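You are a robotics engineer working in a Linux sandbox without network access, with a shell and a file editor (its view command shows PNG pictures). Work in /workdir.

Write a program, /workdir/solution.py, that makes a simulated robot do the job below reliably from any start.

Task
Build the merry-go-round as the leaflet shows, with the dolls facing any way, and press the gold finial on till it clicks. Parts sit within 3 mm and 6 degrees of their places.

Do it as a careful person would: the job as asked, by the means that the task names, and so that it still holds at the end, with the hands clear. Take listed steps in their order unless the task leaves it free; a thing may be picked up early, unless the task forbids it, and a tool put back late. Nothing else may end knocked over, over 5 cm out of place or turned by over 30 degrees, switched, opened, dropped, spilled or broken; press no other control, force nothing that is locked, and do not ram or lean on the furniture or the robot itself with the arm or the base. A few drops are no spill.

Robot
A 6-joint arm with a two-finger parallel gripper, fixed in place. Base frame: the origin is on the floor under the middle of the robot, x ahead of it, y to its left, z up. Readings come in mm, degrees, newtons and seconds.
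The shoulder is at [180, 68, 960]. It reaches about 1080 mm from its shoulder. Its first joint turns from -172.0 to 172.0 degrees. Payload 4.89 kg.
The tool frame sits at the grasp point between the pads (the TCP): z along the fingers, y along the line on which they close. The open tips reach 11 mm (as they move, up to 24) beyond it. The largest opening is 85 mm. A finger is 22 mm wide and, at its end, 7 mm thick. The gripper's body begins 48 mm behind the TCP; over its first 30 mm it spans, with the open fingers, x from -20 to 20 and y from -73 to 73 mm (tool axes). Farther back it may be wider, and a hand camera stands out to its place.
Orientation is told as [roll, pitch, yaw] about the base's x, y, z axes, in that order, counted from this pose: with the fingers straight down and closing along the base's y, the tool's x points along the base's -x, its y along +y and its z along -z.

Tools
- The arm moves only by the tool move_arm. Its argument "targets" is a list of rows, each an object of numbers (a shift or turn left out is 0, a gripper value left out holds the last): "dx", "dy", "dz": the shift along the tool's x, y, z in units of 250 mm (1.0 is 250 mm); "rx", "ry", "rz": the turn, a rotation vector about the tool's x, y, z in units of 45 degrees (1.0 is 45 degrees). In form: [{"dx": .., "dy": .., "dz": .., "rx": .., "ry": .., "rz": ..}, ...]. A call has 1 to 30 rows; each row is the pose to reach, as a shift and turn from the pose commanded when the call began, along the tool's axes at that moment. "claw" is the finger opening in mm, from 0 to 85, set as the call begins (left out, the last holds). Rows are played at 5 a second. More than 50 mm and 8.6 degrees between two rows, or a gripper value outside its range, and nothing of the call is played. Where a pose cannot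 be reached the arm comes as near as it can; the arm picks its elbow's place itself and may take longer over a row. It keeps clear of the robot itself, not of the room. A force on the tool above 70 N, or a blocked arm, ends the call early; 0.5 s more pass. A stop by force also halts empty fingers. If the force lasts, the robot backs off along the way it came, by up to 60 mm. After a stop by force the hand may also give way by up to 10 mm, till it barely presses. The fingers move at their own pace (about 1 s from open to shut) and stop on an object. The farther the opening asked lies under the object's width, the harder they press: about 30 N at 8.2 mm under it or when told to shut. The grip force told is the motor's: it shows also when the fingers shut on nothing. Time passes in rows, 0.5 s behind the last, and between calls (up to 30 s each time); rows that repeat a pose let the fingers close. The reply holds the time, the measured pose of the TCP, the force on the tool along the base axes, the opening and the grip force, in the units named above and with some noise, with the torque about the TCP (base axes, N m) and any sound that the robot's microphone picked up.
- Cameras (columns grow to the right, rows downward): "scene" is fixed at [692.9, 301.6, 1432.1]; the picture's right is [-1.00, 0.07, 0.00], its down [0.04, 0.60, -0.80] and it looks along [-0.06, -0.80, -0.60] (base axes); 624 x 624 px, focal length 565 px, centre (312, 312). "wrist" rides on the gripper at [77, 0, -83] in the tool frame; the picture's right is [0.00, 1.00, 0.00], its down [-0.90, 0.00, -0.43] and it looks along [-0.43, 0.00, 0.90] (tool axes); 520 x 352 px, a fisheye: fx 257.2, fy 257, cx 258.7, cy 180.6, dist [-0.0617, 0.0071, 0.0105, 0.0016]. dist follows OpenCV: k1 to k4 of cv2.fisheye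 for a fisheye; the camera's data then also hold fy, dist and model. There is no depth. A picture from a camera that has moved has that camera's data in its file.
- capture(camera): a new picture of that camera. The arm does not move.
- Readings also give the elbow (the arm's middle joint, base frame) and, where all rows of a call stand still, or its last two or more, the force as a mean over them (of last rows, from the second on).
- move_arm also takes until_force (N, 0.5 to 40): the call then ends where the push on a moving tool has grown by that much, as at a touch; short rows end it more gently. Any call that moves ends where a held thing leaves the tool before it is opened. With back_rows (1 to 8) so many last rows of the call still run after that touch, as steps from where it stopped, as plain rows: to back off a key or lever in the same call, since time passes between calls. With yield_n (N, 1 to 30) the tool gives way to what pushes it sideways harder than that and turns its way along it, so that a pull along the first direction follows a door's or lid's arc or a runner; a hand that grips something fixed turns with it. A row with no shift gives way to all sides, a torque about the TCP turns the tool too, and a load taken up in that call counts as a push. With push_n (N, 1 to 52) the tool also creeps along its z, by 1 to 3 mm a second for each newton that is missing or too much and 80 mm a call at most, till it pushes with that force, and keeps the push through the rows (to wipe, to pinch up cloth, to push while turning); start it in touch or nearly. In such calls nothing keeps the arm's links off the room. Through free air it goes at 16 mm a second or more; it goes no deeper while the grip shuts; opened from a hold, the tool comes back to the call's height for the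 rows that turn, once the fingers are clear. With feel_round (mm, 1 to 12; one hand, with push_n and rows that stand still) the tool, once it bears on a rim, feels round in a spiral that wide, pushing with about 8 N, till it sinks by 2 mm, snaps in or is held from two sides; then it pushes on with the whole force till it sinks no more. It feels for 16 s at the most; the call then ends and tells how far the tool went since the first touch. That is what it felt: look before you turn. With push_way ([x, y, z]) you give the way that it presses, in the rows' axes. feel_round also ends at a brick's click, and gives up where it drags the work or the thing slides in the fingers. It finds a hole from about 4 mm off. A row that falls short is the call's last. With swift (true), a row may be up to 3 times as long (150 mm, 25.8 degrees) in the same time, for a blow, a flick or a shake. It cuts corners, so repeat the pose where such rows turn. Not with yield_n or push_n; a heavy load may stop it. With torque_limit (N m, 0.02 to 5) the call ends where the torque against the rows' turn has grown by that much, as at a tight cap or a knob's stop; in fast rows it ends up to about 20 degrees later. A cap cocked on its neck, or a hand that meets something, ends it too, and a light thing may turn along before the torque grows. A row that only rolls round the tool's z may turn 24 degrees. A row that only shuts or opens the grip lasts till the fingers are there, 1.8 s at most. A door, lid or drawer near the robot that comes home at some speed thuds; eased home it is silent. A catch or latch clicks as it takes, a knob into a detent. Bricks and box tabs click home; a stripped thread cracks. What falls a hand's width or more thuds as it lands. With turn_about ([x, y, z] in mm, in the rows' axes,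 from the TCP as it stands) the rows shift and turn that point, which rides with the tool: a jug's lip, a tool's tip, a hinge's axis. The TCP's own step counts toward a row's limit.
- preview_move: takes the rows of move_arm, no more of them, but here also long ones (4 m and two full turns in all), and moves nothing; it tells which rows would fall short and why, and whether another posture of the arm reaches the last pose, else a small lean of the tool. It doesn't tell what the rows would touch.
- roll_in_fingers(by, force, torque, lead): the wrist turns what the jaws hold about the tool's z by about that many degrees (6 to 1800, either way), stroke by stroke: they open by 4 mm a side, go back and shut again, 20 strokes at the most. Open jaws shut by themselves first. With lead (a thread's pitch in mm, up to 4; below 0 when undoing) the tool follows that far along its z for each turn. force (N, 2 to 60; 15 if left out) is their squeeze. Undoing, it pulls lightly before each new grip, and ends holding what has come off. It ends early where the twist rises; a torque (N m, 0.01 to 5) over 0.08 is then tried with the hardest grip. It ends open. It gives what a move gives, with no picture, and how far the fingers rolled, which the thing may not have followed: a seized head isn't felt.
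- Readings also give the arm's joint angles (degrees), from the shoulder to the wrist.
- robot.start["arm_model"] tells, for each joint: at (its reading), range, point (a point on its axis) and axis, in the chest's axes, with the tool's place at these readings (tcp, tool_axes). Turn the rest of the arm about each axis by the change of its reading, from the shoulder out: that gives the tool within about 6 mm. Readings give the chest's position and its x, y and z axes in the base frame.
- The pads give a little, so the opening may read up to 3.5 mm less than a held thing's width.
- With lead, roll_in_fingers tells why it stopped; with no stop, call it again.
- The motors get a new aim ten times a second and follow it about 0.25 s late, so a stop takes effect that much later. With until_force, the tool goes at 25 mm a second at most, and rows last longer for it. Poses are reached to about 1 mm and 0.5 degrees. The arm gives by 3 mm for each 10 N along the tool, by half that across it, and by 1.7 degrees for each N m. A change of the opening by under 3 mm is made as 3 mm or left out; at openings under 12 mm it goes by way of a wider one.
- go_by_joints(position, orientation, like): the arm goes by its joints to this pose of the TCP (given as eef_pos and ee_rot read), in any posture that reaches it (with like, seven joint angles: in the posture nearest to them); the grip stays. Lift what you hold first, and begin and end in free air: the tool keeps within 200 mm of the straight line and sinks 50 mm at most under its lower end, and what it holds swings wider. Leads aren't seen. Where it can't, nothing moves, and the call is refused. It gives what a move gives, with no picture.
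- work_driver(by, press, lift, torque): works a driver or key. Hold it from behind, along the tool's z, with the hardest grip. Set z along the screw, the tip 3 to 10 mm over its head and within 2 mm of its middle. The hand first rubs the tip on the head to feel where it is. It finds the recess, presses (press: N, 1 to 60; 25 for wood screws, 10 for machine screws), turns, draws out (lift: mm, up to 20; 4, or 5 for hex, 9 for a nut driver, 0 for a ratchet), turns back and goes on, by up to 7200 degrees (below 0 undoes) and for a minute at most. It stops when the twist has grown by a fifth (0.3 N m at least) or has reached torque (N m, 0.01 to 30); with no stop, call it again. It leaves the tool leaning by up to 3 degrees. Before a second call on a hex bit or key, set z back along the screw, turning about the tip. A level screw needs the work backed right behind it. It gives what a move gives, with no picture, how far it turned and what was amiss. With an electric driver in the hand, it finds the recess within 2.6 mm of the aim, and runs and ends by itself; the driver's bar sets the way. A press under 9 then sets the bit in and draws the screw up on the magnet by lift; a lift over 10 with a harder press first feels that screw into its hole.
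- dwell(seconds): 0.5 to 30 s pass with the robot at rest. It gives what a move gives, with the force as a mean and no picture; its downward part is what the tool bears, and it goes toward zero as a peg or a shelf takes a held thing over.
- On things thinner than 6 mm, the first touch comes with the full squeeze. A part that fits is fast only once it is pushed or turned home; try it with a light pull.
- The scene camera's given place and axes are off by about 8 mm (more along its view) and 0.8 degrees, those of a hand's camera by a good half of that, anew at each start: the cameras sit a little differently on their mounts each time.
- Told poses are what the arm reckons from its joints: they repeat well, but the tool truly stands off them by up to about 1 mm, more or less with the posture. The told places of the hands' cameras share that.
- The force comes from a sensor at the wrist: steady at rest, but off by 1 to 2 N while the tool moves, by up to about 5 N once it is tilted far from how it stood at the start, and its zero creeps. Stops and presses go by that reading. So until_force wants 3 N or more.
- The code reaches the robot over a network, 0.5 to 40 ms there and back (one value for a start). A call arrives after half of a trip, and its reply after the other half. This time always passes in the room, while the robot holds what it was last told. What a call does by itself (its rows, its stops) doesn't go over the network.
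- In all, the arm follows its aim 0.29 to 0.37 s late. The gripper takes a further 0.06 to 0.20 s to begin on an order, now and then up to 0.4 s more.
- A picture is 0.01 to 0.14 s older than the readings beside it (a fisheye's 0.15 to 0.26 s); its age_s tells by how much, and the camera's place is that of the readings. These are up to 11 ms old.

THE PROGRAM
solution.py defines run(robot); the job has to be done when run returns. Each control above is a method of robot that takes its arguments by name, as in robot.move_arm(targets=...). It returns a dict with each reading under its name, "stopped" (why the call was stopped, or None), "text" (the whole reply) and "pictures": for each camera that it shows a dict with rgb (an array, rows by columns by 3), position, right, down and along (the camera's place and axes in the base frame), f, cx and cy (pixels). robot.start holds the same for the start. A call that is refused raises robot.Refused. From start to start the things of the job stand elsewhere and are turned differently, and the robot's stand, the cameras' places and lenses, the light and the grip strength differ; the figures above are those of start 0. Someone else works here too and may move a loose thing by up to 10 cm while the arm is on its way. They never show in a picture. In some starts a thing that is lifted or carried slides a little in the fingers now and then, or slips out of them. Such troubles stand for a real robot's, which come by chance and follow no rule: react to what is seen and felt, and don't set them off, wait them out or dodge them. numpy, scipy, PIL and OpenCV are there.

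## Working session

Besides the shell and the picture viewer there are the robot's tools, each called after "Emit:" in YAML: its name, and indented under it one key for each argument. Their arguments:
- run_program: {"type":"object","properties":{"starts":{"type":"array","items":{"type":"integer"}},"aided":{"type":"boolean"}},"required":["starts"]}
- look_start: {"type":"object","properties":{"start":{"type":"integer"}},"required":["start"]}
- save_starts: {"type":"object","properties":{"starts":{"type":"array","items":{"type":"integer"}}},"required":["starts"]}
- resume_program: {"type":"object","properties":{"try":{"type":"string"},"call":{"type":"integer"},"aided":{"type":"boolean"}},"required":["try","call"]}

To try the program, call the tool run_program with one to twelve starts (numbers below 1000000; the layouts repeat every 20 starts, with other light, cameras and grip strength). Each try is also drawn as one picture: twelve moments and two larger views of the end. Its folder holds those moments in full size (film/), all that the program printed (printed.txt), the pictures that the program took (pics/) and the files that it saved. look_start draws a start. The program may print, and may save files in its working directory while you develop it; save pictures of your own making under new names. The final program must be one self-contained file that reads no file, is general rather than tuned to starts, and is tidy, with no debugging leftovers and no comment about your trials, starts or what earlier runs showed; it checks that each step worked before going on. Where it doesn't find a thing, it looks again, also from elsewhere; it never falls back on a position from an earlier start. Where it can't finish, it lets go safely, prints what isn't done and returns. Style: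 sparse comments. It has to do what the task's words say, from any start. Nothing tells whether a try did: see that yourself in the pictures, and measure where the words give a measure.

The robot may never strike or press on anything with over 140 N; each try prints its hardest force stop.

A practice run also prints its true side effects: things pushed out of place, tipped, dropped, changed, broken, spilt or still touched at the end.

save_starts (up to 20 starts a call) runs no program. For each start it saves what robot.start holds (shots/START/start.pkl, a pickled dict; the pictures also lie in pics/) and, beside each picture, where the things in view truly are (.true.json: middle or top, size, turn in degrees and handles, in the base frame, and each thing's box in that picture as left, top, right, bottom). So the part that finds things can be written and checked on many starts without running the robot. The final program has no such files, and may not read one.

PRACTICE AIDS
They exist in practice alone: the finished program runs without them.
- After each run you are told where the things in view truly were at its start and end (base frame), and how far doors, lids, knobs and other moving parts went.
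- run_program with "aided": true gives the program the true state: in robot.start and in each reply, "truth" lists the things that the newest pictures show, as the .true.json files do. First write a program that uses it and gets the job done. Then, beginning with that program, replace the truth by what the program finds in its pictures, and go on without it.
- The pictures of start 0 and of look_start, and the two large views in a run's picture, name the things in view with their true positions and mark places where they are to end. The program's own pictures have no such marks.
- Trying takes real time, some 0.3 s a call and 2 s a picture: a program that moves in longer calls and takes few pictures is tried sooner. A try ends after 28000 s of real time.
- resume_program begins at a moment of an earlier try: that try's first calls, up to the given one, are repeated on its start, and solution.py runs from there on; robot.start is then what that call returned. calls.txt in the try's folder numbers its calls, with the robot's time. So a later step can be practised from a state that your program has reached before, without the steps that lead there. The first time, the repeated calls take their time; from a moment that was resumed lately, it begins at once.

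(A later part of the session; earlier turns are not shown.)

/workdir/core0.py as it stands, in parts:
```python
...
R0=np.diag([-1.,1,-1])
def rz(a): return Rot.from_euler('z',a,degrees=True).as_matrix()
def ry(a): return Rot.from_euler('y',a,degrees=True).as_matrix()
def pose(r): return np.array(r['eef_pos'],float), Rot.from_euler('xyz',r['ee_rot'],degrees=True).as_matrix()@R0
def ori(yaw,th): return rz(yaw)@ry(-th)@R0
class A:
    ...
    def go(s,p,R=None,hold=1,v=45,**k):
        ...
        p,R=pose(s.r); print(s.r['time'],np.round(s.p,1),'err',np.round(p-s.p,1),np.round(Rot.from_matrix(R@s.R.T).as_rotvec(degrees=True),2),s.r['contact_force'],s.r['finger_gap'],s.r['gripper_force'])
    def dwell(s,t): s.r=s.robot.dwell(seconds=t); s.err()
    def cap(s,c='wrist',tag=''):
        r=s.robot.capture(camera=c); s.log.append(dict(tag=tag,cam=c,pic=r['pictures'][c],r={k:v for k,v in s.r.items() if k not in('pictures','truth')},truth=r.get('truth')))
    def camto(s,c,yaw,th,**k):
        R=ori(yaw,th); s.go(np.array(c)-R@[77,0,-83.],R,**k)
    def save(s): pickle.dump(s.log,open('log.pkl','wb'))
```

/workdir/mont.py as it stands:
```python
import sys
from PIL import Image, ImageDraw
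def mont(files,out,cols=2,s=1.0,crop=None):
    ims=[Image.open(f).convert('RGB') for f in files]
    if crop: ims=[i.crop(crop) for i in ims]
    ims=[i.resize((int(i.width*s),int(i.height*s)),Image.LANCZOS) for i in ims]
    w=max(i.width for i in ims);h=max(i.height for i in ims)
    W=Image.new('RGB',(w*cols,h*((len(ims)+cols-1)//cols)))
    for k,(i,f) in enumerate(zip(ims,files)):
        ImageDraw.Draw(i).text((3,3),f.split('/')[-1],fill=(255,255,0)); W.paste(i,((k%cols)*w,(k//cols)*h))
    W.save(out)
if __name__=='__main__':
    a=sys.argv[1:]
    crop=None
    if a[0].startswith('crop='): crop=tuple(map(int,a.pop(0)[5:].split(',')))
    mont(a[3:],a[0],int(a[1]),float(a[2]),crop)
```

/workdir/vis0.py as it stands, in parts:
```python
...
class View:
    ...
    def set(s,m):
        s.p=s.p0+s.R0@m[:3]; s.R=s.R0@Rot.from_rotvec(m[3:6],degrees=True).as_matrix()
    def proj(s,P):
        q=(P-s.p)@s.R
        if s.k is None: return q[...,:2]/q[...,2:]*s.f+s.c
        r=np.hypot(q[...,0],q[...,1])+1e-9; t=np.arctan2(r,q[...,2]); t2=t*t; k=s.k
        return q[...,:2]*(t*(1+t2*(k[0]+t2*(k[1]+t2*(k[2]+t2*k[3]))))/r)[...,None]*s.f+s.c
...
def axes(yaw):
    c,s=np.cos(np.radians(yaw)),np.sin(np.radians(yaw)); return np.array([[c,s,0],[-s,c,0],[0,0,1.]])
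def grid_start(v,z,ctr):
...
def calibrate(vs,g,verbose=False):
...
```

View /workdir/v/a.png

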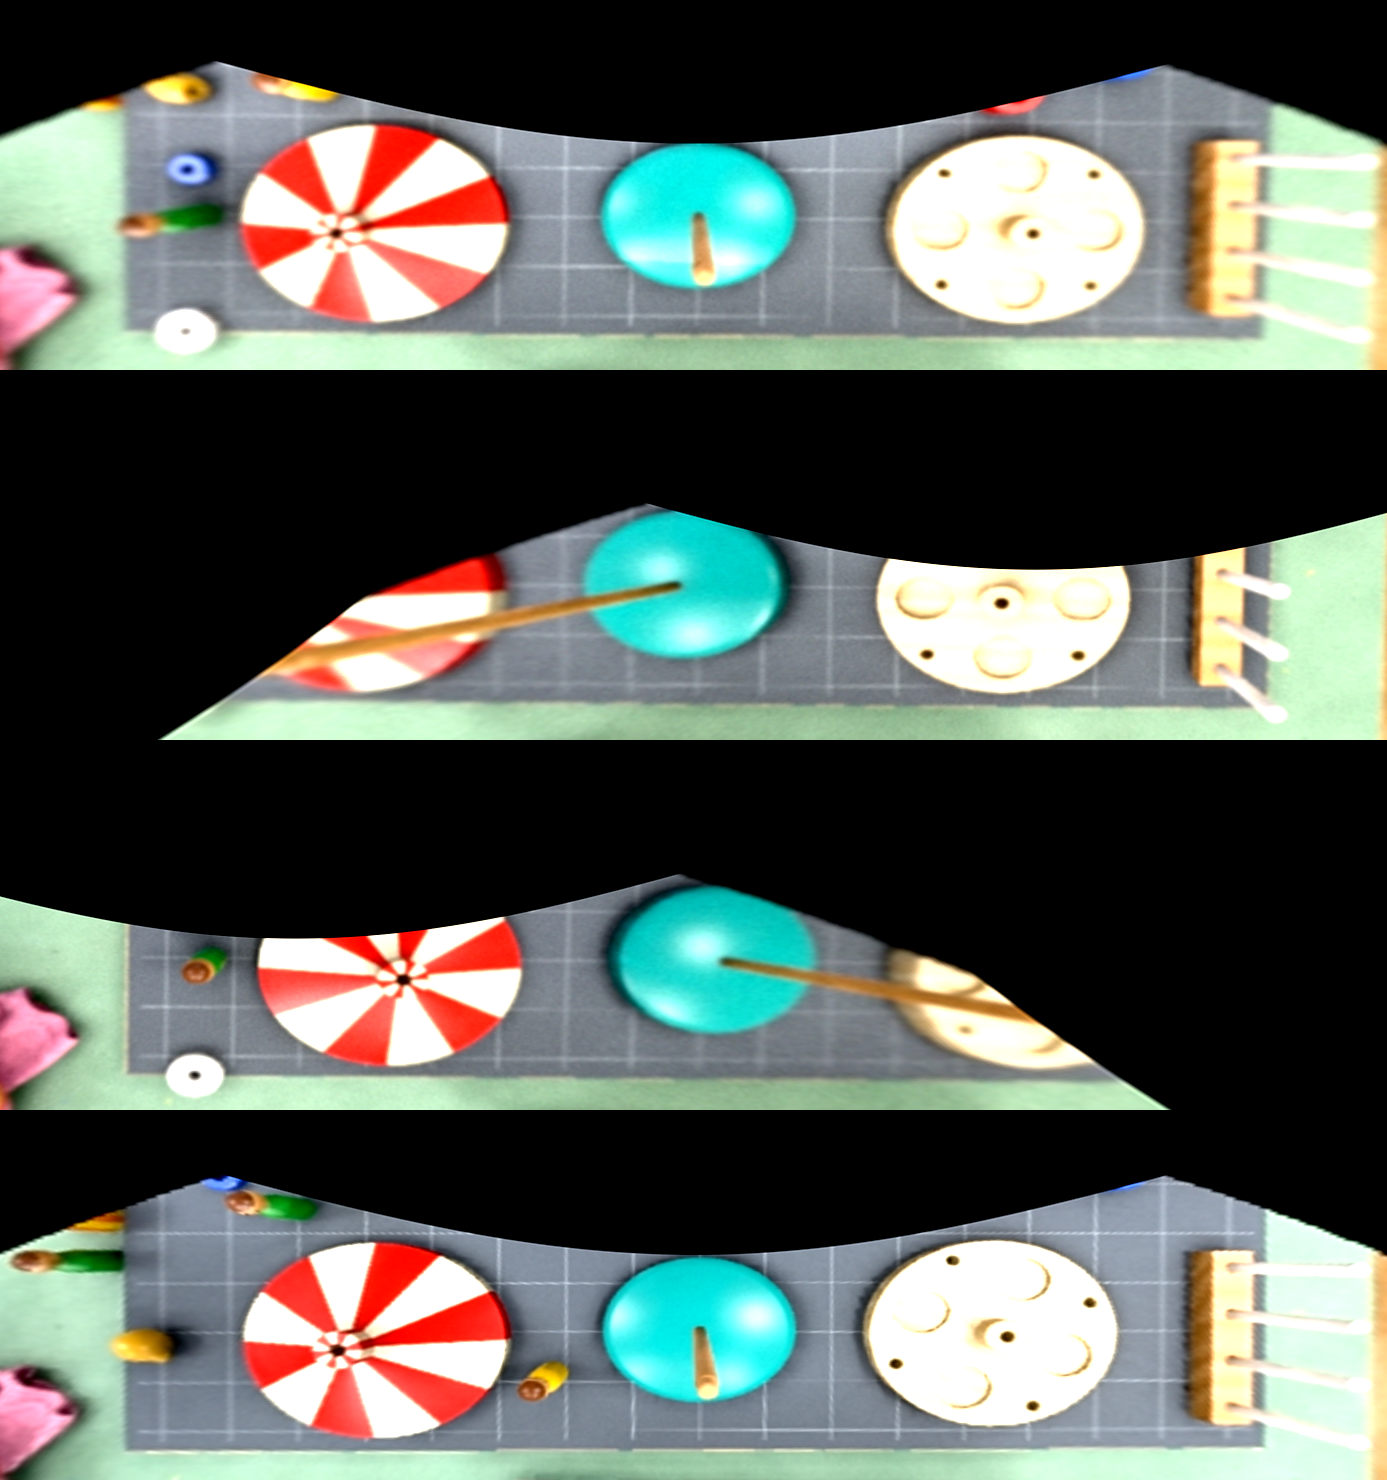

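```bash
cd /workdir; sed -i 's/rz(yaw)@ry(-th)@R0/rz(yaw)@ry(th)@R0/' core0.py; python3 - <<'EOF' 2>&1 | grep -v -i -E "warn|return|ret ="
from vis0 import *
import vis0
np.set_printoptions(precision=2,suppress=True,linewidth=200)
SP=np.array([1,.98,1.])
_g=vis0.grid_pts
def gp(g):
    Q,T=_g(g); return Q*SP,T
vis0.grid_pts=gp
for s in (0,1,2,3,4,6):
    L=pickle.load(open(f'runs/004_start{s}/log.pkl','rb')); vs=[View(l['pic']) for l in L]
    g=grid_start(vs[6],748.,vs[6].p); x,obs=calibrate(vs,g,True)
    def res(x):
        out=[]
        for v,(Q,uv,n) in zip(vs,obs):
            v.set(x[:6]); out.append(((v.proj((Q*[x[10],x[11],1])@axes(x[9])+x[6:9])-uv)*n).sum(1))
        return np.concatenate(out)
    r=least_squares(res,np.r_[x,1,1],loss='cauchy',f_scale=.3); print(s,r.x[:10],r.x[10:]*SP[:2]*50,np.median(np.abs(r.fun)).round(3))
    np.save(f'runs/004_start{s}/cal.npy',r.x)
EOF
```

```text
[(78, 0.53), (45, 0.35), (120, 0.17), (30, 0.43), (82, 0.5), (62, 0.37), (113, 0.15), (75, 0.21)]
0 [   4.06   -3.7    -0.95   -0.86    0.49   -0.34  462.82 -653.71  748.61   44.95] [49.8  49.33] 0.147
[(81, 0.58), (63, 0.41), (137, 0.16), (40, 0.24), (90, 0.27), (66, 0.33), (138, 0.17), (85, 0.18)]
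1 [   2.27    0.93   10.32    0.31    0.18   -0.15  321.39 -652.53  747.22   44.97] [49.78 49.38] 0.148
[(65, 0.64), (31, 0.63), (126, 0.17), (41, 0.13), (78, 0.67), (60, 0.21), (165, 0.19), (64, 0.25)]
2 [  -2.46    3.06    6.05    0.33   -0.66    0.4   286.04 -688.74  748.09   45.  ] [49.77 49.36] 0.166
[(43, 0.53), (28, 0.46), (67, 0.22), (20, 0.55), (47, 1.12), (35, 0.6), (75, 0.19), (41, 0.11)]
3 [   3.36   -2.7    -1.14   -0.24    0.21    0.19  267.85 -528.01  747.88   45.03] [49.79 48.85] 0.195
[(76, 0.45), (41, 0.23), (107, 0.19), (48, 0.32), (88, 0.22), (60, 0.39), (135, 0.14), (61, 0.46)]
4 [   3.25    1.2     1.67    0.36   -0.07    0.2   358.5  -688.96  747.39   45.02] [49.83 49.39] 0.14
[(45, 0.54), (21, 0.34), (71, 0.19), (18, 0.3), (42, 1.45), (38, 0.38), (80, 0.11), (38, 0.09)]
6 [   1.94    1.58    0.39   -0.61    0.33   -0.05  340.73 -601.33  748.14   44.94] [49.77 48.93] 0.162
```

```bash
cd /workdir
sed -i 's/        s.err()$/        pass/; s/s.r=s.robot.dwell(seconds=t); s.err()/s.r=s.robot.dwell(seconds=t)/' core0.py
cat core0.py > solution.py; cat >> solution.py <<'EOF'
def run(robot):
    a=A(robot)
    T=robot.start['truth']
    p0=[np.array(o['centre']) for o in T if o['name']=='canopy pole'][0]
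    b=np.array([p0[0]-902+635,p0[1]+195-487,0])
    U=np.array([.7071,.7071,0]);V=np.array([.7071,-.7071,0]);Z=np.array([0,0,1.])
    a.go([a.p[0],a.p[1],1080])
    for u,v,z,yaw,th in [(330,-90,1060,-45,10),(170,-60,1080,-135,30),(0,-130,1090,-45,0),(-170,-60,1080,45,30),(-330,-90,1060,-45,10),(-250,-50,1040,-100,-15),
        (-400,-120,930,-45,10),(-400,40,930,-45,10),(-420,-40,930,-135,30),(-150,-140,960,-45,0),(150,-140,960,-45,0),(400,-120,960,-45,10),(260,30,980,-45,25)]:
        a.camto(b+U*u+V*v+Z*z,yaw,th,hold=1)
        a.cap()
    if abs(p0[0]-902)<1 and abs(p0[1]+195)<.6 and abs(robot.start['eef_pos'][0]-354.7)<.2:
        a.go(b+U*200-V*150+Z*1000,ori(-45,0))
        ax=np.array([668,-520,0.])
        a.go(ax-V*130+Z*920,ori(-45,-45)); a.cap(tag='axle')
        a.go(ax-V*130+Z*815,ori(-45,-45)); a.cap(tag='base')
        a.go(ax-V*130+Z*960,ori(-45,-45))
        a.go(ax+Z*960-V*10,ori(-45,-20)); a.cap(tag='tip')
        f=np.array([319,-691,761.])
        a.go(f+Z*130,ori(-45,0))
        a.go(f+Z*45+V*10,ori(-45,40),claw=85); a.cap(tag='finial')
        a.go(f+Z*90,ori(-45,0))
        a.go(f+Z*75-V*20,ori(-45,-45)); a.cap(tag='finial side')
        d=np.array([471,-495,776.])
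        a.go(d+Z*80-V*50,ori(-45,-45))
        a.go(d+Z*20-V*40,ori(-45,-45)); a.cap(tag='doll')
        a.go(d+Z*120-V*40,ori(-45,-45))
    a.save()
EOF
```

```text
(no output)
```

Emit:
run_program:
  starts: [0,1,3,4,8,11,12,14,16,18]
  aided: true

```text
start 0: the program ran to its end; ended at 59 s after 45 calls; force stops 0; side effects: none; picture: runs/005_start0/film.png
truly, at the start (base frame, mm): bearing ring middle [490.0, -858.0, 752.0], turned 162.0 degrees; round deck middle [841.0, -354.0, 764.0], turned -135.0 degrees; striped centre column middle [273.0, -746.0, 768.0], turned -176.0 degrees; red tub middle [691.0, -210.0, 759.0], turned 145.0 degrees; yellow peg doll middle [389.0, -621.0, 776.0], turned -158.0 degrees; canopy pole middle [902.0, -195.0, 790.0], turned -135.0 degrees; blue tub middle [774.0, -188.0, 759.0], turned -135.0 degrees; green peg doll middle [471.0, -495.0, 776.0], turned -152.0 degrees; canopy pole middle [933.0, -226.0, 790.0], turned -135.0 degrees; red tub middle [742.0, -267.0, 759.0], turned 126.0 degrees; yellow peg doll middle [458.0, -567.0, 776.0], turned -150.0 degrees; canopy pole middle [965.0, -258.0, 790.0], turned -135.0 degrees; blue tub middle [527.0, -433.0, 759.0], turned -92.0 degrees; green peg doll middle [417.0, -771.0, 776.0], turned -27.0 degrees; canopy pole middle [997.0, -290.0, 790.0], turned -135.0 degrees; striped canopy middle [513.0, -682.0, 773.0], turned -135.0 degrees
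truly, at the end (base frame, mm): bearing ring middle [490.0, -858.0, 752.0], turned 162.0 degrees; round deck middle [841.0, -354.0, 764.0], turned -135.0 degrees; striped centre column middle [273.0, -746.0, 768.0], turned -176.0 degrees; red tub middle [691.0, -210.0, 759.0], turned 145.0 degrees; yellow peg doll middle [389.0, -621.0, 776.0], turned -158.0 degrees; canopy pole middle [902.0, -195.0, 790.0], turned -135.0 degrees; blue tub middle [774.0, -188.0, 759.0], turned -135.0 degrees; green peg doll middle [471.0, -495.0, 776.0], turned -152.0 degrees; canopy pole middle [933.0, -226.0, 790.0], turned -135.0 degrees; red tub middle [742.0, -267.0, 759.0], turned 126.0 degrees; yellow peg doll middle [458.0, -567.0, 776.0], turned -150.0 degrees; canopy pole middle [965.0, -258.0, 790.0], turned -135.0 degrees; blue tub middle [527.0, -433.0, 759.0], turned -92.0 degrees; green peg doll middle [417.0, -771.0, 776.0], turned -27.0 degrees; canopy pole middle [997.0, -290.0, 790.0], turned -135.0 degrees; striped canopy middle [513.0, -682.0, 773.0], turned -135.0 degrees

start 1: the program ran to its end; ended at 37 s after 27 calls; force stops 0; side effects: none; picture: runs/005_start1/film.png
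truly, at the start (base frame, mm): bearing ring middle [239.0, -789.0, 752.0], turned -121.0 degrees; round deck middle [691.0, -328.0, 764.0], turned -59.0 degrees; striped centre column middle [153.0, -598.0, 776.0], turned -14.0 degrees; red tub middle [598.0, -121.0, 756.0], turned -47.0 degrees; yellow peg doll middle [369.0, -475.0, 776.0], turned 74.0 degrees; canopy pole middle [760.0, -195.0, 790.0], turned -135.0 degrees; blue tub middle [633.0, -188.0, 759.0], turned -135.0 degrees; green peg doll middle [391.0, -426.0, 776.0], turned 0.0 degrees; canopy pole middle [792.0, -226.0, 790.0], turned -135.0 degrees; red tub middle [580.0, -241.0, 759.0], turned -135.0 degrees; yellow peg doll middle [246.0, -595.0, 776.0], turned -115.0 degrees; canopy pole middle [824.0, -258.0, 790.0], turned -135.0 degrees; blue tub middle [462.0, -385.0, 759.0], turned -27.0 degrees; green peg doll middle [142.0, -697.0, 776.0], turned 45.0 degrees; canopy pole middle [856.0, -290.0, 790.0], turned -135.0 degrees; striped canopy middle [371.0, -682.0, 773.0], turned -135.0 degrees
truly, at the end (base frame, mm): bearing ring middle [239.0, -789.0, 752.0], turned -121.0 degrees; round deck middle [691.0, -328.0, 764.0], turned -59.0 degrees; striped centre column middle [153.0, -598.0, 776.0], turned -14.0 degrees; red tub middle [598.0, -121.0, 756.0], turned -47.0 degrees; yellow peg doll middle [369.0, -475.0, 776.0], turned 74.0 degrees; canopy pole middle [760.0, -195.0, 790.0], turned -135.0 degrees; blue tub middle [633.0, -188.0, 759.0], turned -135.0 degrees; green peg doll middle [391.0, -426.0, 776.0], turned 0.0 degrees; canopy pole middle [792.0, -226.0, 790.0], turned -135.0 degrees; red tub middle [580.0, -241.0, 759.0], turned -135.0 degrees; yellow peg doll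 middle [246.0, -595.0, 776.0], turned -115.0 degrees; canopy pole middle [824.0, -258.0, 790.0], turned -135.0 degrees; blue tub middle [462.0, -385.0, 759.0], turned -27.0 degrees; green peg doll middle [142.0, -697.0, 776.0], turned 45.0 degrees; canopy pole middle [856.0, -290.0, 790.0], turned -135.0 degrees; striped canopy middle [371.0, -682.0, 773.0], turned -135.0 degrees

start 3: the program ran to its end; ended at 36 s after 27 calls; force stops 0; side effects: none; picture: runs/005_start3/film.png
truly, at the start (base frame, mm): bearing ring middle [55.0, -573.0, 752.0], turned -74.0 degrees; round deck middle [647.0, -255.0, 764.0], turned -157.0 degrees; striped centre column middle [100.0, -641.0, 768.0], turned -39.0 degrees; red tub middle [631.0, -14.0, 759.0], turned -121.0 degrees; yellow peg doll middle [226.0, -469.0, 776.0], turned -34.0 degrees; canopy pole middle [725.0, -88.0, 790.0], turned -135.0 degrees; blue tub middle [598.0, -81.0, 759.0], turned -135.0 degrees; green peg doll middle [202.0, -529.0, 776.0], turned 69.0 degrees; canopy pole middle [757.0, -120.0, 790.0], turned -135.0 degrees; red tub middle [544.0, -134.0, 759.0], turned -135.0 degrees; yellow peg doll middle [450.0, -512.0, 776.0], turned -165.0 degrees; canopy pole middle [788.0, -152.0, 790.0], turned -135.0 degrees; blue tub middle [399.0, -304.0, 759.0], turned -80.0 degrees; green peg doll middle [134.0, -669.0, 768.0], turned -129.0 degrees; canopy pole middle [820.0, -184.0, 790.0], turned -135.0 degrees; striped canopy middle [336.0, -576.0, 773.0], turned -135.0 degrees
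truly, at the end (base frame, mm): round deck middle [647.0, -255.0, 764.0], turned -157.0 degrees; red tub middle [631.0, -14.0, 759.0], turned -121.0 degrees; yellow peg doll middle [226.0, -469.0, 776.0], turned -34.0 degrees; canopy pole middle [725.0, -88.0, 790.0], turned -135.0 degrees; blue tub middle [598.0, -81.0, 759.0], turned -135.0 degrees; green peg doll middle [202.0, -529.0, 776.0], turned 69.0 degrees; canopy pole middle [757.0, -120.0, 790.0], turned -135.0 degrees; red tub middle [544.0, -134.0, 759.0], turned -135.0 degrees; yellow peg doll middle [450.0, -512.0, 776.0], turned -165.0 degrees; canopy pole middle [788.0, -152.0, 790.0], turned -135.0 degrees; blue tub middle [399.0, -304.0, 759.0], turned -80.0 degrees; canopy pole middle [820.0, -184.0, 790.0], turned -135.0 degrees; striped canopy middle [336.0, -576.0, 773.0], turned -135.0 degrees; blue collar middle [143.0, -543.0, 753.0], turned -131.0 degrees; gold finial middle [227.0, -695.0, 761.0], turned -19.0 degrees; merry-go-round plinth middle [495.0, -403.0, 837.0], turned -135.0 degrees

start 4: the program ran to its end; ended at 36 s after 27 calls; force stops 0; side effects: none; picture: runs/005_start4/film.png
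truly, at the start (base frame, mm): bearing ring middle [343.0, -866.0, 752.0], turned -135.0 degrees; round deck middle [718.0, -365.0, 764.0], turned 47.0 degrees; striped centre column middle [213.0, -850.0, 754.0], turned -39.0 degrees; red tub middle [574.0, -222.0, 757.0], turned -133.0 degrees; yellow peg doll middle [662.0, -591.0, 776.0], turned 88.0 degrees; canopy pole middle [795.0, -230.0, 790.0], turned -135.0 degrees; blue tub middle [668.0, -223.0, 759.0], turned -135.0 degrees; green peg doll middle [444.0, -496.0, 776.0], turned -179.0 degrees; canopy pole middle [827.0, -262.0, 790.0], turned -135.0 degrees; red tub middle [615.0, -276.0, 759.0], turned -135.0 degrees; yellow peg doll middle [296.0, -644.0, 776.0], turned -16.0 degrees; canopy pole middle [859.0, -293.0, 790.0], turned -135.0 degrees; blue tub middle [540.0, -409.0, 759.0], turned -33.0 degrees; green peg doll middle [154.0, -687.0, 776.0], turned -6.0 degrees; canopy pole middle [891.0, -325.0, 790.0], turned -135.0 degrees; striped canopy middle [407.0, -718.0, 773.0], turned -135.0 degrees
truly, at the end (base frame, mm): bearing ring middle [343.0, -866.0, 752.0], turned -135.0 degrees; round deck middle [718.0, -365.0, 764.0], turned 47.0 degrees; striped centre column middle [213.0, -850.0, 754.0], turned -39.0 degrees; red tub middle [574.0, -222.0, 757.0], turned -133.0 degrees; yellow peg doll middle [662.0, -591.0, 776.0], turned 88.0 degrees; canopy pole middle [795.0, -230.0, 790.0], turned -135.0 degrees; blue tub middle [668.0, -223.0, 759.0], turned -135.0 degrees; green peg doll middle [444.0, -496.0, 776.0], turned -179.0 degrees; canopy pole middle [827.0, -262.0, 790.0], turned -135.0 degrees; red tub middle [615.0, -276.0, 759.0], turned -135.0 degrees; yellow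 peg doll middle [296.0, -644.0, 776.0], turned -16.0 degrees; canopy pole middle [859.0, -293.0, 790.0], turned -135.0 degrees; blue tub middle [540.0, -409.0, 759.0], turned -33.0 degrees; green peg doll middle [154.0, -687.0, 776.0], turned -6.0 degrees; canopy pole middle [891.0, -325.0, 790.0], turned -135.0 degrees; striped canopy middle [407.0, -718.0, 773.0], turned -135.0 degrees

start 8: the program ran to its end; ended at 37 s after 27 calls; force stops 0; side effects: none; picture: runs/005_start8/film.png
truly, at the start (base frame, mm): bearing ring middle [424.0, -813.0, 752.0], turned 74.0 degrees; round deck middle [860.0, -391.0, 764.0], turned 46.0 degrees; striped centre column middle [274.0, -656.0, 776.0], turned -142.0 degrees; red tub middle [585.0, -212.0, 757.0], turned -89.0 degrees; yellow peg doll middle [472.0, -427.0, 776.0], turned -2.0 degrees; canopy pole middle [831.0, -195.0, 790.0], turned -135.0 degrees; blue tub middle [742.0, -205.0, 759.0], turned 131.0 degrees; green peg doll middle [329.0, -586.0, 776.0], turned 7.0 degrees; canopy pole middle [863.0, -226.0, 790.0], turned -135.0 degrees; red tub middle [687.0, -253.0, 759.0], turned 111.0 degrees; yellow peg doll middle [431.0, -508.0, 776.0], turned 9.0 degrees; canopy pole middle [894.0, -258.0, 790.0], turned -135.0 degrees; blue tub middle [533.0, -381.0, 759.0], turned 129.0 degrees; green peg doll middle [160.0, -669.0, 776.0], turned 43.0 degrees; canopy pole middle [926.0, -290.0, 790.0], turned -135.0 degrees; striped canopy middle [479.0, -656.0, 773.0], turned 37.0 degrees
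truly, at the end (base frame, mm): bearing ring middle [424.0, -813.0, 752.0], turned 74.0 degrees; round deck middle [860.0, -391.0, 764.0], turned 46.0 degrees; striped centre column middle [274.0, -656.0, 776.0], turned -142.0 degrees; red tub middle [585.0, -212.0, 757.0], turned -89.0 degrees; yellow peg doll middle [472.0, -427.0, 776.0], turned -2.0 degrees; canopy pole middle [831.0, -195.0, 790.0], turned -135.0 degrees; blue tub middle [742.0, -205.0, 759.0], turned 131.0 degrees; green peg doll middle [329.0, -586.0, 776.0], turned 7.0 degrees; canopy pole middle [863.0, -226.0, 790.0], turned -135.0 degrees; red tub middle [687.0, -253.0, 759.0], turned 111.0 degrees; yellow peg doll middle [431.0, -508.0, 776.0], turned 9.0 degrees; canopy pole middle [894.0, -258.0, 790.0], turned -135.0 degrees; blue tub middle [533.0, -381.0, 759.0], turned 129.0 degrees; green peg doll middle [160.0, -669.0, 776.0], turned 43.0 degrees; striped canopy middle [479.0, -656.0, 773.0], turned 37.0 degrees; blue collar middle [273.0, -773.0, 753.0], turned -121.0 degrees

start 11: the program ran to its end; ended at 36 s after 27 calls; force stops 0; side effects: none; picture: runs/005_start11/film.png
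truly, at the start (base frame, mm): bearing ring middle [307.0, -760.0, 752.0], turned -135.0 degrees; round deck middle [701.0, -292.0, 764.0], turned -173.0 degrees; striped centre column middle [256.0, -734.0, 776.0], turned 120.0 degrees; red tub middle [702.0, -12.0, 759.0], turned -118.0 degrees; yellow peg doll middle [576.0, -568.0, 776.0], turned -96.0 degrees; canopy pole middle [760.0, -124.0, 790.0], turned -135.0 degrees; blue tub middle [633.0, -117.0, 759.0], turned -135.0 degrees; green peg doll middle [368.0, -393.0, 776.0], turned -18.0 degrees; canopy pole middle [792.0, -156.0, 790.0], turned -135.0 degrees; red tub middle [580.0, -170.0, 759.0], turned -135.0 degrees; yellow peg doll middle [489.0, -552.0, 776.0], turned -160.0 degrees; canopy pole middle [824.0, -188.0, 790.0], turned -135.0 degrees; blue tub middle [469.0, -332.0, 759.0], turned -34.0 degrees; green peg doll middle [208.0, -577.0, 776.0], turned -139.0 degrees; canopy pole middle [856.0, -219.0, 790.0], turned -135.0 degrees; striped canopy middle [371.0, -612.0, 773.0], turned -135.0 degrees
truly, at the end (base frame, mm): round deck middle [701.0, -292.0, 764.0], turned -173.0 degrees; striped centre column middle [256.0, -734.0, 776.0], turned 120.0 degrees; red tub middle [702.0, -12.0, 759.0], turned -118.0 degrees; yellow peg doll middle [576.0, -568.0, 776.0], turned -96.0 degrees; canopy pole middle [760.0, -124.0, 790.0], turned -135.0 degrees; blue tub middle [633.0, -117.0, 759.0], turned -135.0 degrees; green peg doll middle [368.0, -393.0, 776.0], turned -18.0 degrees; canopy pole middle [792.0, -156.0, 790.0], turned -135.0 degrees; red tub middle [580.0, -170.0, 759.0], turned -135.0 degrees; yellow peg doll middle [489.0, -552.0, 776.0], turned -160.0 degrees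; canopy pole middle [824.0, -188.0, 790.0], turned -135.0 degrees; blue tub middle [469.0, -332.0, 759.0], turned -34.0 degrees; canopy pole middle [856.0, -219.0, 790.0], turned -135.0 degrees; striped canopy middle [371.0, -612.0, 773.0], turned -135.0 degrees; merry-go-round plinth middle [530.0, -439.0, 837.0], turned -135.0 degrees; grey project board middle [498.0, -407.0, 752.0], turned -135.0 degrees

start 12: the program ran to its end; ended at 36 s after 27 calls; force stops 0; side effects: none; picture: runs/005_start12/film.png
truly, at the start (base frame, mm): bearing ring middle [135.0, -630.0, 752.0], turned -48.0 degrees; round deck middle [670.0, -282.0, 764.0], turned 122.0 degrees; striped centre column middle [29.0, -669.0, 754.0], turned -45.0 degrees; red tub middle [668.0, -27.0, 757.0], turned -79.0 degrees; yellow peg doll middle [453.0, -349.0, 776.0], turned -36.0 degrees; canopy pole middle [725.0, -159.0, 790.0], turned -135.0 degrees; blue tub middle [598.0, -152.0, 759.0], turned -135.0 degrees; green peg doll middle [328.0, -438.0, 776.0], turned -120.0 degrees; canopy pole middle [757.0, -191.0, 790.0], turned -135.0 degrees; red tub middle [547.0, -185.0, 759.0], turned -63.0 degrees; yellow peg doll middle [188.0, -554.0, 776.0], turned -135.0 degrees; canopy pole middle [788.0, -223.0, 790.0], turned -135.0 degrees; blue tub middle [491.0, -258.0, 759.0], turned -135.0 degrees; green peg doll middle [198.0, -642.0, 776.0], turned -66.0 degrees; canopy pole middle [820.0, -255.0, 790.0], turned -135.0 degrees; striped canopy middle [356.0, -617.0, 773.0], turned -49.0 degrees
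truly, at the end (base frame, mm): bearing ring middle [135.0, -630.0, 752.0], turned -48.0 degrees; round deck middle [670.0, -282.0, 764.0], turned 122.0 degrees; striped centre column middle [29.0, -669.0, 754.0], turned -45.0 degrees; red tub middle [668.0, -27.0, 757.0], turned -79.0 degrees; yellow peg doll middle [453.0, -349.0, 776.0], turned -36.0 degrees; canopy pole middle [725.0, -159.0, 790.0], turned -135.0 degrees; blue tub middle [598.0, -152.0, 759.0], turned -135.0 degrees; green peg doll middle [328.0, -438.0, 776.0], turned -120.0 degrees; canopy pole middle [757.0, -191.0, 790.0], turned -135.0 degrees; red tub middle [547.0, -185.0, 759.0], turned -63.0 degrees; yellow peg doll middle [188.0, -554.0, 776.0], turned -135.0 degrees; canopy pole middle [788.0, -223.0, 790.0], turned -135.0 degrees; blue tub middle [491.0, -258.0, 759.0], turned -135.0 degrees; green peg doll middle [198.0, -642.0, 776.0], turned -66.0 degrees; canopy pole middle [820.0, -255.0, 790.0], turned -135.0 degrees; striped canopy middle [356.0, -617.0, 773.0], turned -49.0 degrees

start 14: the program ran to its end; ended at 38 s after 27 calls; force stops 0; side effects: none; picture: runs/005_start14/film.png
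truly, at the start (base frame, mm): bearing ring middle [449.0, -831.0, 752.0], turned -135.0 degrees; round deck middle [821.0, -334.0, 764.0], turned 44.0 degrees; striped centre column middle [335.0, -841.0, 754.0], turned -48.0 degrees; red tub middle [1075.0, -295.0, 756.0], turned -93.0 degrees; yellow peg doll middle [528.0, -449.0, 776.0], turned -151.0 degrees; canopy pole middle [902.0, -194.0, 790.0], turned -135.0 degrees; blue tub middle [788.0, -182.0, 759.0], turned 48.0 degrees; green peg doll middle [574.0, -375.0, 776.0], turned 158.0 degrees; canopy pole middle [933.0, -226.0, 790.0], turned -135.0 degrees; red tub middle [921.0, -416.0, 759.0], turned -41.0 degrees; yellow peg doll middle [703.0, -614.0, 776.0], turned -30.0 degrees; canopy pole middle [965.0, -258.0, 790.0], turned -135.0 degrees; blue tub middle [668.0, -293.0, 759.0], turned -135.0 degrees; green peg doll middle [276.0, -623.0, 776.0], turned -17.0 degrees; canopy pole middle [997.0, -290.0, 790.0], turned -135.0 degrees; striped canopy middle [512.0, -642.0, 773.0], turned 59.0 degrees
truly, at the end (base frame, mm): bearing ring middle [449.0, -831.0, 752.0], turned -135.0 degrees; round deck middle [821.0, -334.0, 764.0], turned 44.0 degrees; striped centre column middle [335.0, -841.0, 754.0], turned -48.0 degrees; red tub middle [1075.0, -295.0, 756.0], turned -93.0 degrees; yellow peg doll middle [528.0, -449.0, 776.0], turned -151.0 degrees; canopy pole middle [902.0, -194.0, 790.0], turned -135.0 degrees; blue tub middle [788.0, -182.0, 759.0], turned 48.0 degrees; green peg doll middle [574.0, -375.0, 776.0], turned 158.0 degrees; canopy pole middle [933.0, -226.0, 790.0], turned -135.0 degrees; red tub middle [921.0, -416.0, 759.0], turned -41.0 degrees; yellow peg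 doll middle [703.0, -614.0, 776.0], turned -30.0 degrees; canopy pole middle [965.0, -258.0, 790.0], turned -135.0 degrees; blue tub middle [668.0, -293.0, 759.0], turned -135.0 degrees; green peg doll middle [276.0, -623.0, 776.0], turned -17.0 degrees; canopy pole middle [997.0, -290.0, 790.0], turned -135.0 degrees; striped canopy middle [512.0, -642.0, 773.0], turned 59.0 degrees

start 16: the program ran to its end; ended at 35 s after 27 calls; force stops 0; side effects: none; picture: runs/005_start16/film.png
truly, at the start (base frame, mm): bearing ring middle [210.0, -725.0, 752.0], turned -137.0 degrees; round deck middle [667.0, -217.0, 764.0], turned 58.0 degrees; striped centre column middle [136.0, -700.0, 754.0], turned 136.0 degrees; red tub middle [798.0, -85.0, 757.0], turned -33.0 degrees; yellow peg doll middle [431.0, -267.0, 776.0], turned -138.0 degrees; canopy pole middle [725.0, -88.0, 790.0], turned -135.0 degrees; blue tub middle [598.0, -81.0, 759.0], turned -135.0 degrees; green peg doll middle [323.0, -383.0, 776.0], turned -86.0 degrees; canopy pole middle [757.0, -120.0, 790.0], turned -135.0 degrees; red tub middle [544.0, -134.0, 759.0], turned -135.0 degrees; yellow peg doll middle [188.0, -484.0, 776.0], turned -135.0 degrees; canopy pole middle [788.0, -152.0, 790.0], turned -135.0 degrees; blue tub middle [491.0, -187.0, 759.0], turned -135.0 degrees; green peg doll middle [83.0, -556.0, 776.0], turned -130.0 degrees; canopy pole middle [820.0, -184.0, 790.0], turned -135.0 degrees; striped canopy middle [381.0, -551.0, 773.0], turned -139.0 degrees
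truly, at the end (base frame, mm): round deck middle [667.0, -217.0, 764.0], turned 58.0 degrees; red tub middle [798.0, -85.0, 757.0], turned -33.0 degrees; yellow peg doll middle [431.0, -267.0, 776.0], turned -138.0 degrees; canopy pole middle [725.0, -88.0, 790.0], turned -135.0 degrees; blue tub middle [598.0, -81.0, 759.0], turned -135.0 degrees; green peg doll middle [323.0, -383.0, 776.0], turned -86.0 degrees; canopy pole middle [757.0, -120.0, 790.0], turned -135.0 degrees; red tub middle [544.0, -134.0, 759.0], turned -135.0 degrees; yellow peg doll middle [188.0, -484.0, 776.0], turned -135.0 degrees; canopy pole middle [788.0, -152.0, 790.0], turned -135.0 degrees; blue tub middle [491.0, -187.0, 759.0], turned -135.0 degrees; green peg doll middle [83.0, -556.0, 776.0], turned -130.0 degrees; canopy pole middle [820.0, -184.0, 790.0], turned -135.0 degrees; striped canopy middle [381.0, -551.0, 773.0], turned -139.0 degrees; gold finial middle [202.0, -537.0, 761.0], turned -113.0 degrees; merry-go-round plinth middle [495.0, -403.0, 837.0], turned -135.0 degrees

start 18: the program ran to its end; ended at 31 s after 27 calls; force stops 0; side effects: none; picture: runs/005_start18/film.png
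truly, at the start (base frame, mm): bearing ring middle [272.0, -866.0, 752.0], turned -135.0 degrees; round deck middle [665.0, -389.0, 764.0], turned -135.0 degrees; striped centre column middle [117.0, -634.0, 776.0], turned -74.0 degrees; red tub middle [828.0, -262.0, 758.0], turned 91.0 degrees; yellow peg doll middle [315.0, -547.0, 776.0], turned -100.0 degrees; canopy pole middle [725.0, -230.0, 790.0], turned -135.0 degrees; blue tub middle [620.0, -216.0, 759.0], turned 54.0 degrees; green peg doll middle [428.0, -418.0, 776.0], turned -95.0 degrees; canopy pole middle [757.0, -262.0, 790.0], turned -135.0 degrees; red tub middle [573.0, -287.0, 759.0], turned -163.0 degrees; yellow peg doll middle [337.0, -504.0, 776.0], turned -152.0 degrees; canopy pole middle [788.0, -293.0, 790.0], turned -135.0 degrees; blue tub middle [470.0, -352.0, 759.0], turned 30.0 degrees; green peg doll middle [208.0, -840.0, 776.0], turned 141.0 degrees; canopy pole middle [820.0, -325.0, 790.0], turned -135.0 degrees; striped canopy middle [336.0, -718.0, 773.0], turned -135.0 degrees
truly, at the end (base frame, mm): bearing ring middle [272.0, -866.0, 752.0], turned -135.0 degrees; round deck middle [665.0, -389.0, 764.0], turned -135.0 degrees; striped centre column middle [117.0, -634.0, 776.0], turned -74.0 degrees; red tub middle [828.0, -262.0, 758.0], turned 91.0 degrees; yellow peg doll middle [315.0, -547.0, 776.0], turned -100.0 degrees; canopy pole middle [725.0, -230.0, 790.0], turned -135.0 degrees; blue tub middle [620.0, -216.0, 759.0], turned 54.0 degrees; green peg doll middle [428.0, -418.0, 776.0], turned -95.0 degrees; canopy pole middle [757.0, -262.0, 790.0], turned -135.0 degrees; red tub middle [573.0, -287.0, 759.0], turned -163.0 degrees; canopy pole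 middle [788.0, -293.0, 790.0], turned -135.0 degrees; blue tub middle [470.0, -352.0, 759.0], turned 30.0 degrees; green peg doll middle [208.0, -840.0, 776.0], turned 141.0 degrees; canopy pole middle [820.0, -325.0, 790.0], turned -135.0 degrees; striped canopy middle [336.0, -718.0, 773.0], turned -135.0 degrees; blue collar middle [118.0, -759.0, 753.0], turned -176.0 degrees
```

```bash
cd /workdir; python3 - <<'EOF'
import pickle,glob
seen={}
for f in sorted(glob.glob('runs/005_start*/log.pkl')):
    S={}
    for l in pickle.load(open(f,'rb')):
        for o in l['truth']:
            if any(k in o['name'] for k in('collar','finial','plinth','board','leaf','rack','cloth','stand')) or o['name'] not in ('green peg doll', 'blue tub', 'striped canopy', 'red tub', 'striped centre column', 'canopy pole', 'round deck', 'bearing ring', 'yellow peg doll'): S[o['name']]=(o['centre'],o['size'],o['yaw'],o['tilt'],o['foot_top_z'])
    print(f[9:16],S)
EOF
P=runs/005_start0/pics; python3 mont.py crop=130,0,390,352 v/a.png 3 2 $(ls $P/*wrist.png | tail -6)
```

```text
start0/ {}
start1/ {}
start11 {}
start12 {}
start14 {}
start16 {}
start18 {}
start3/ {}
start4/ {}
start8/ {}
```

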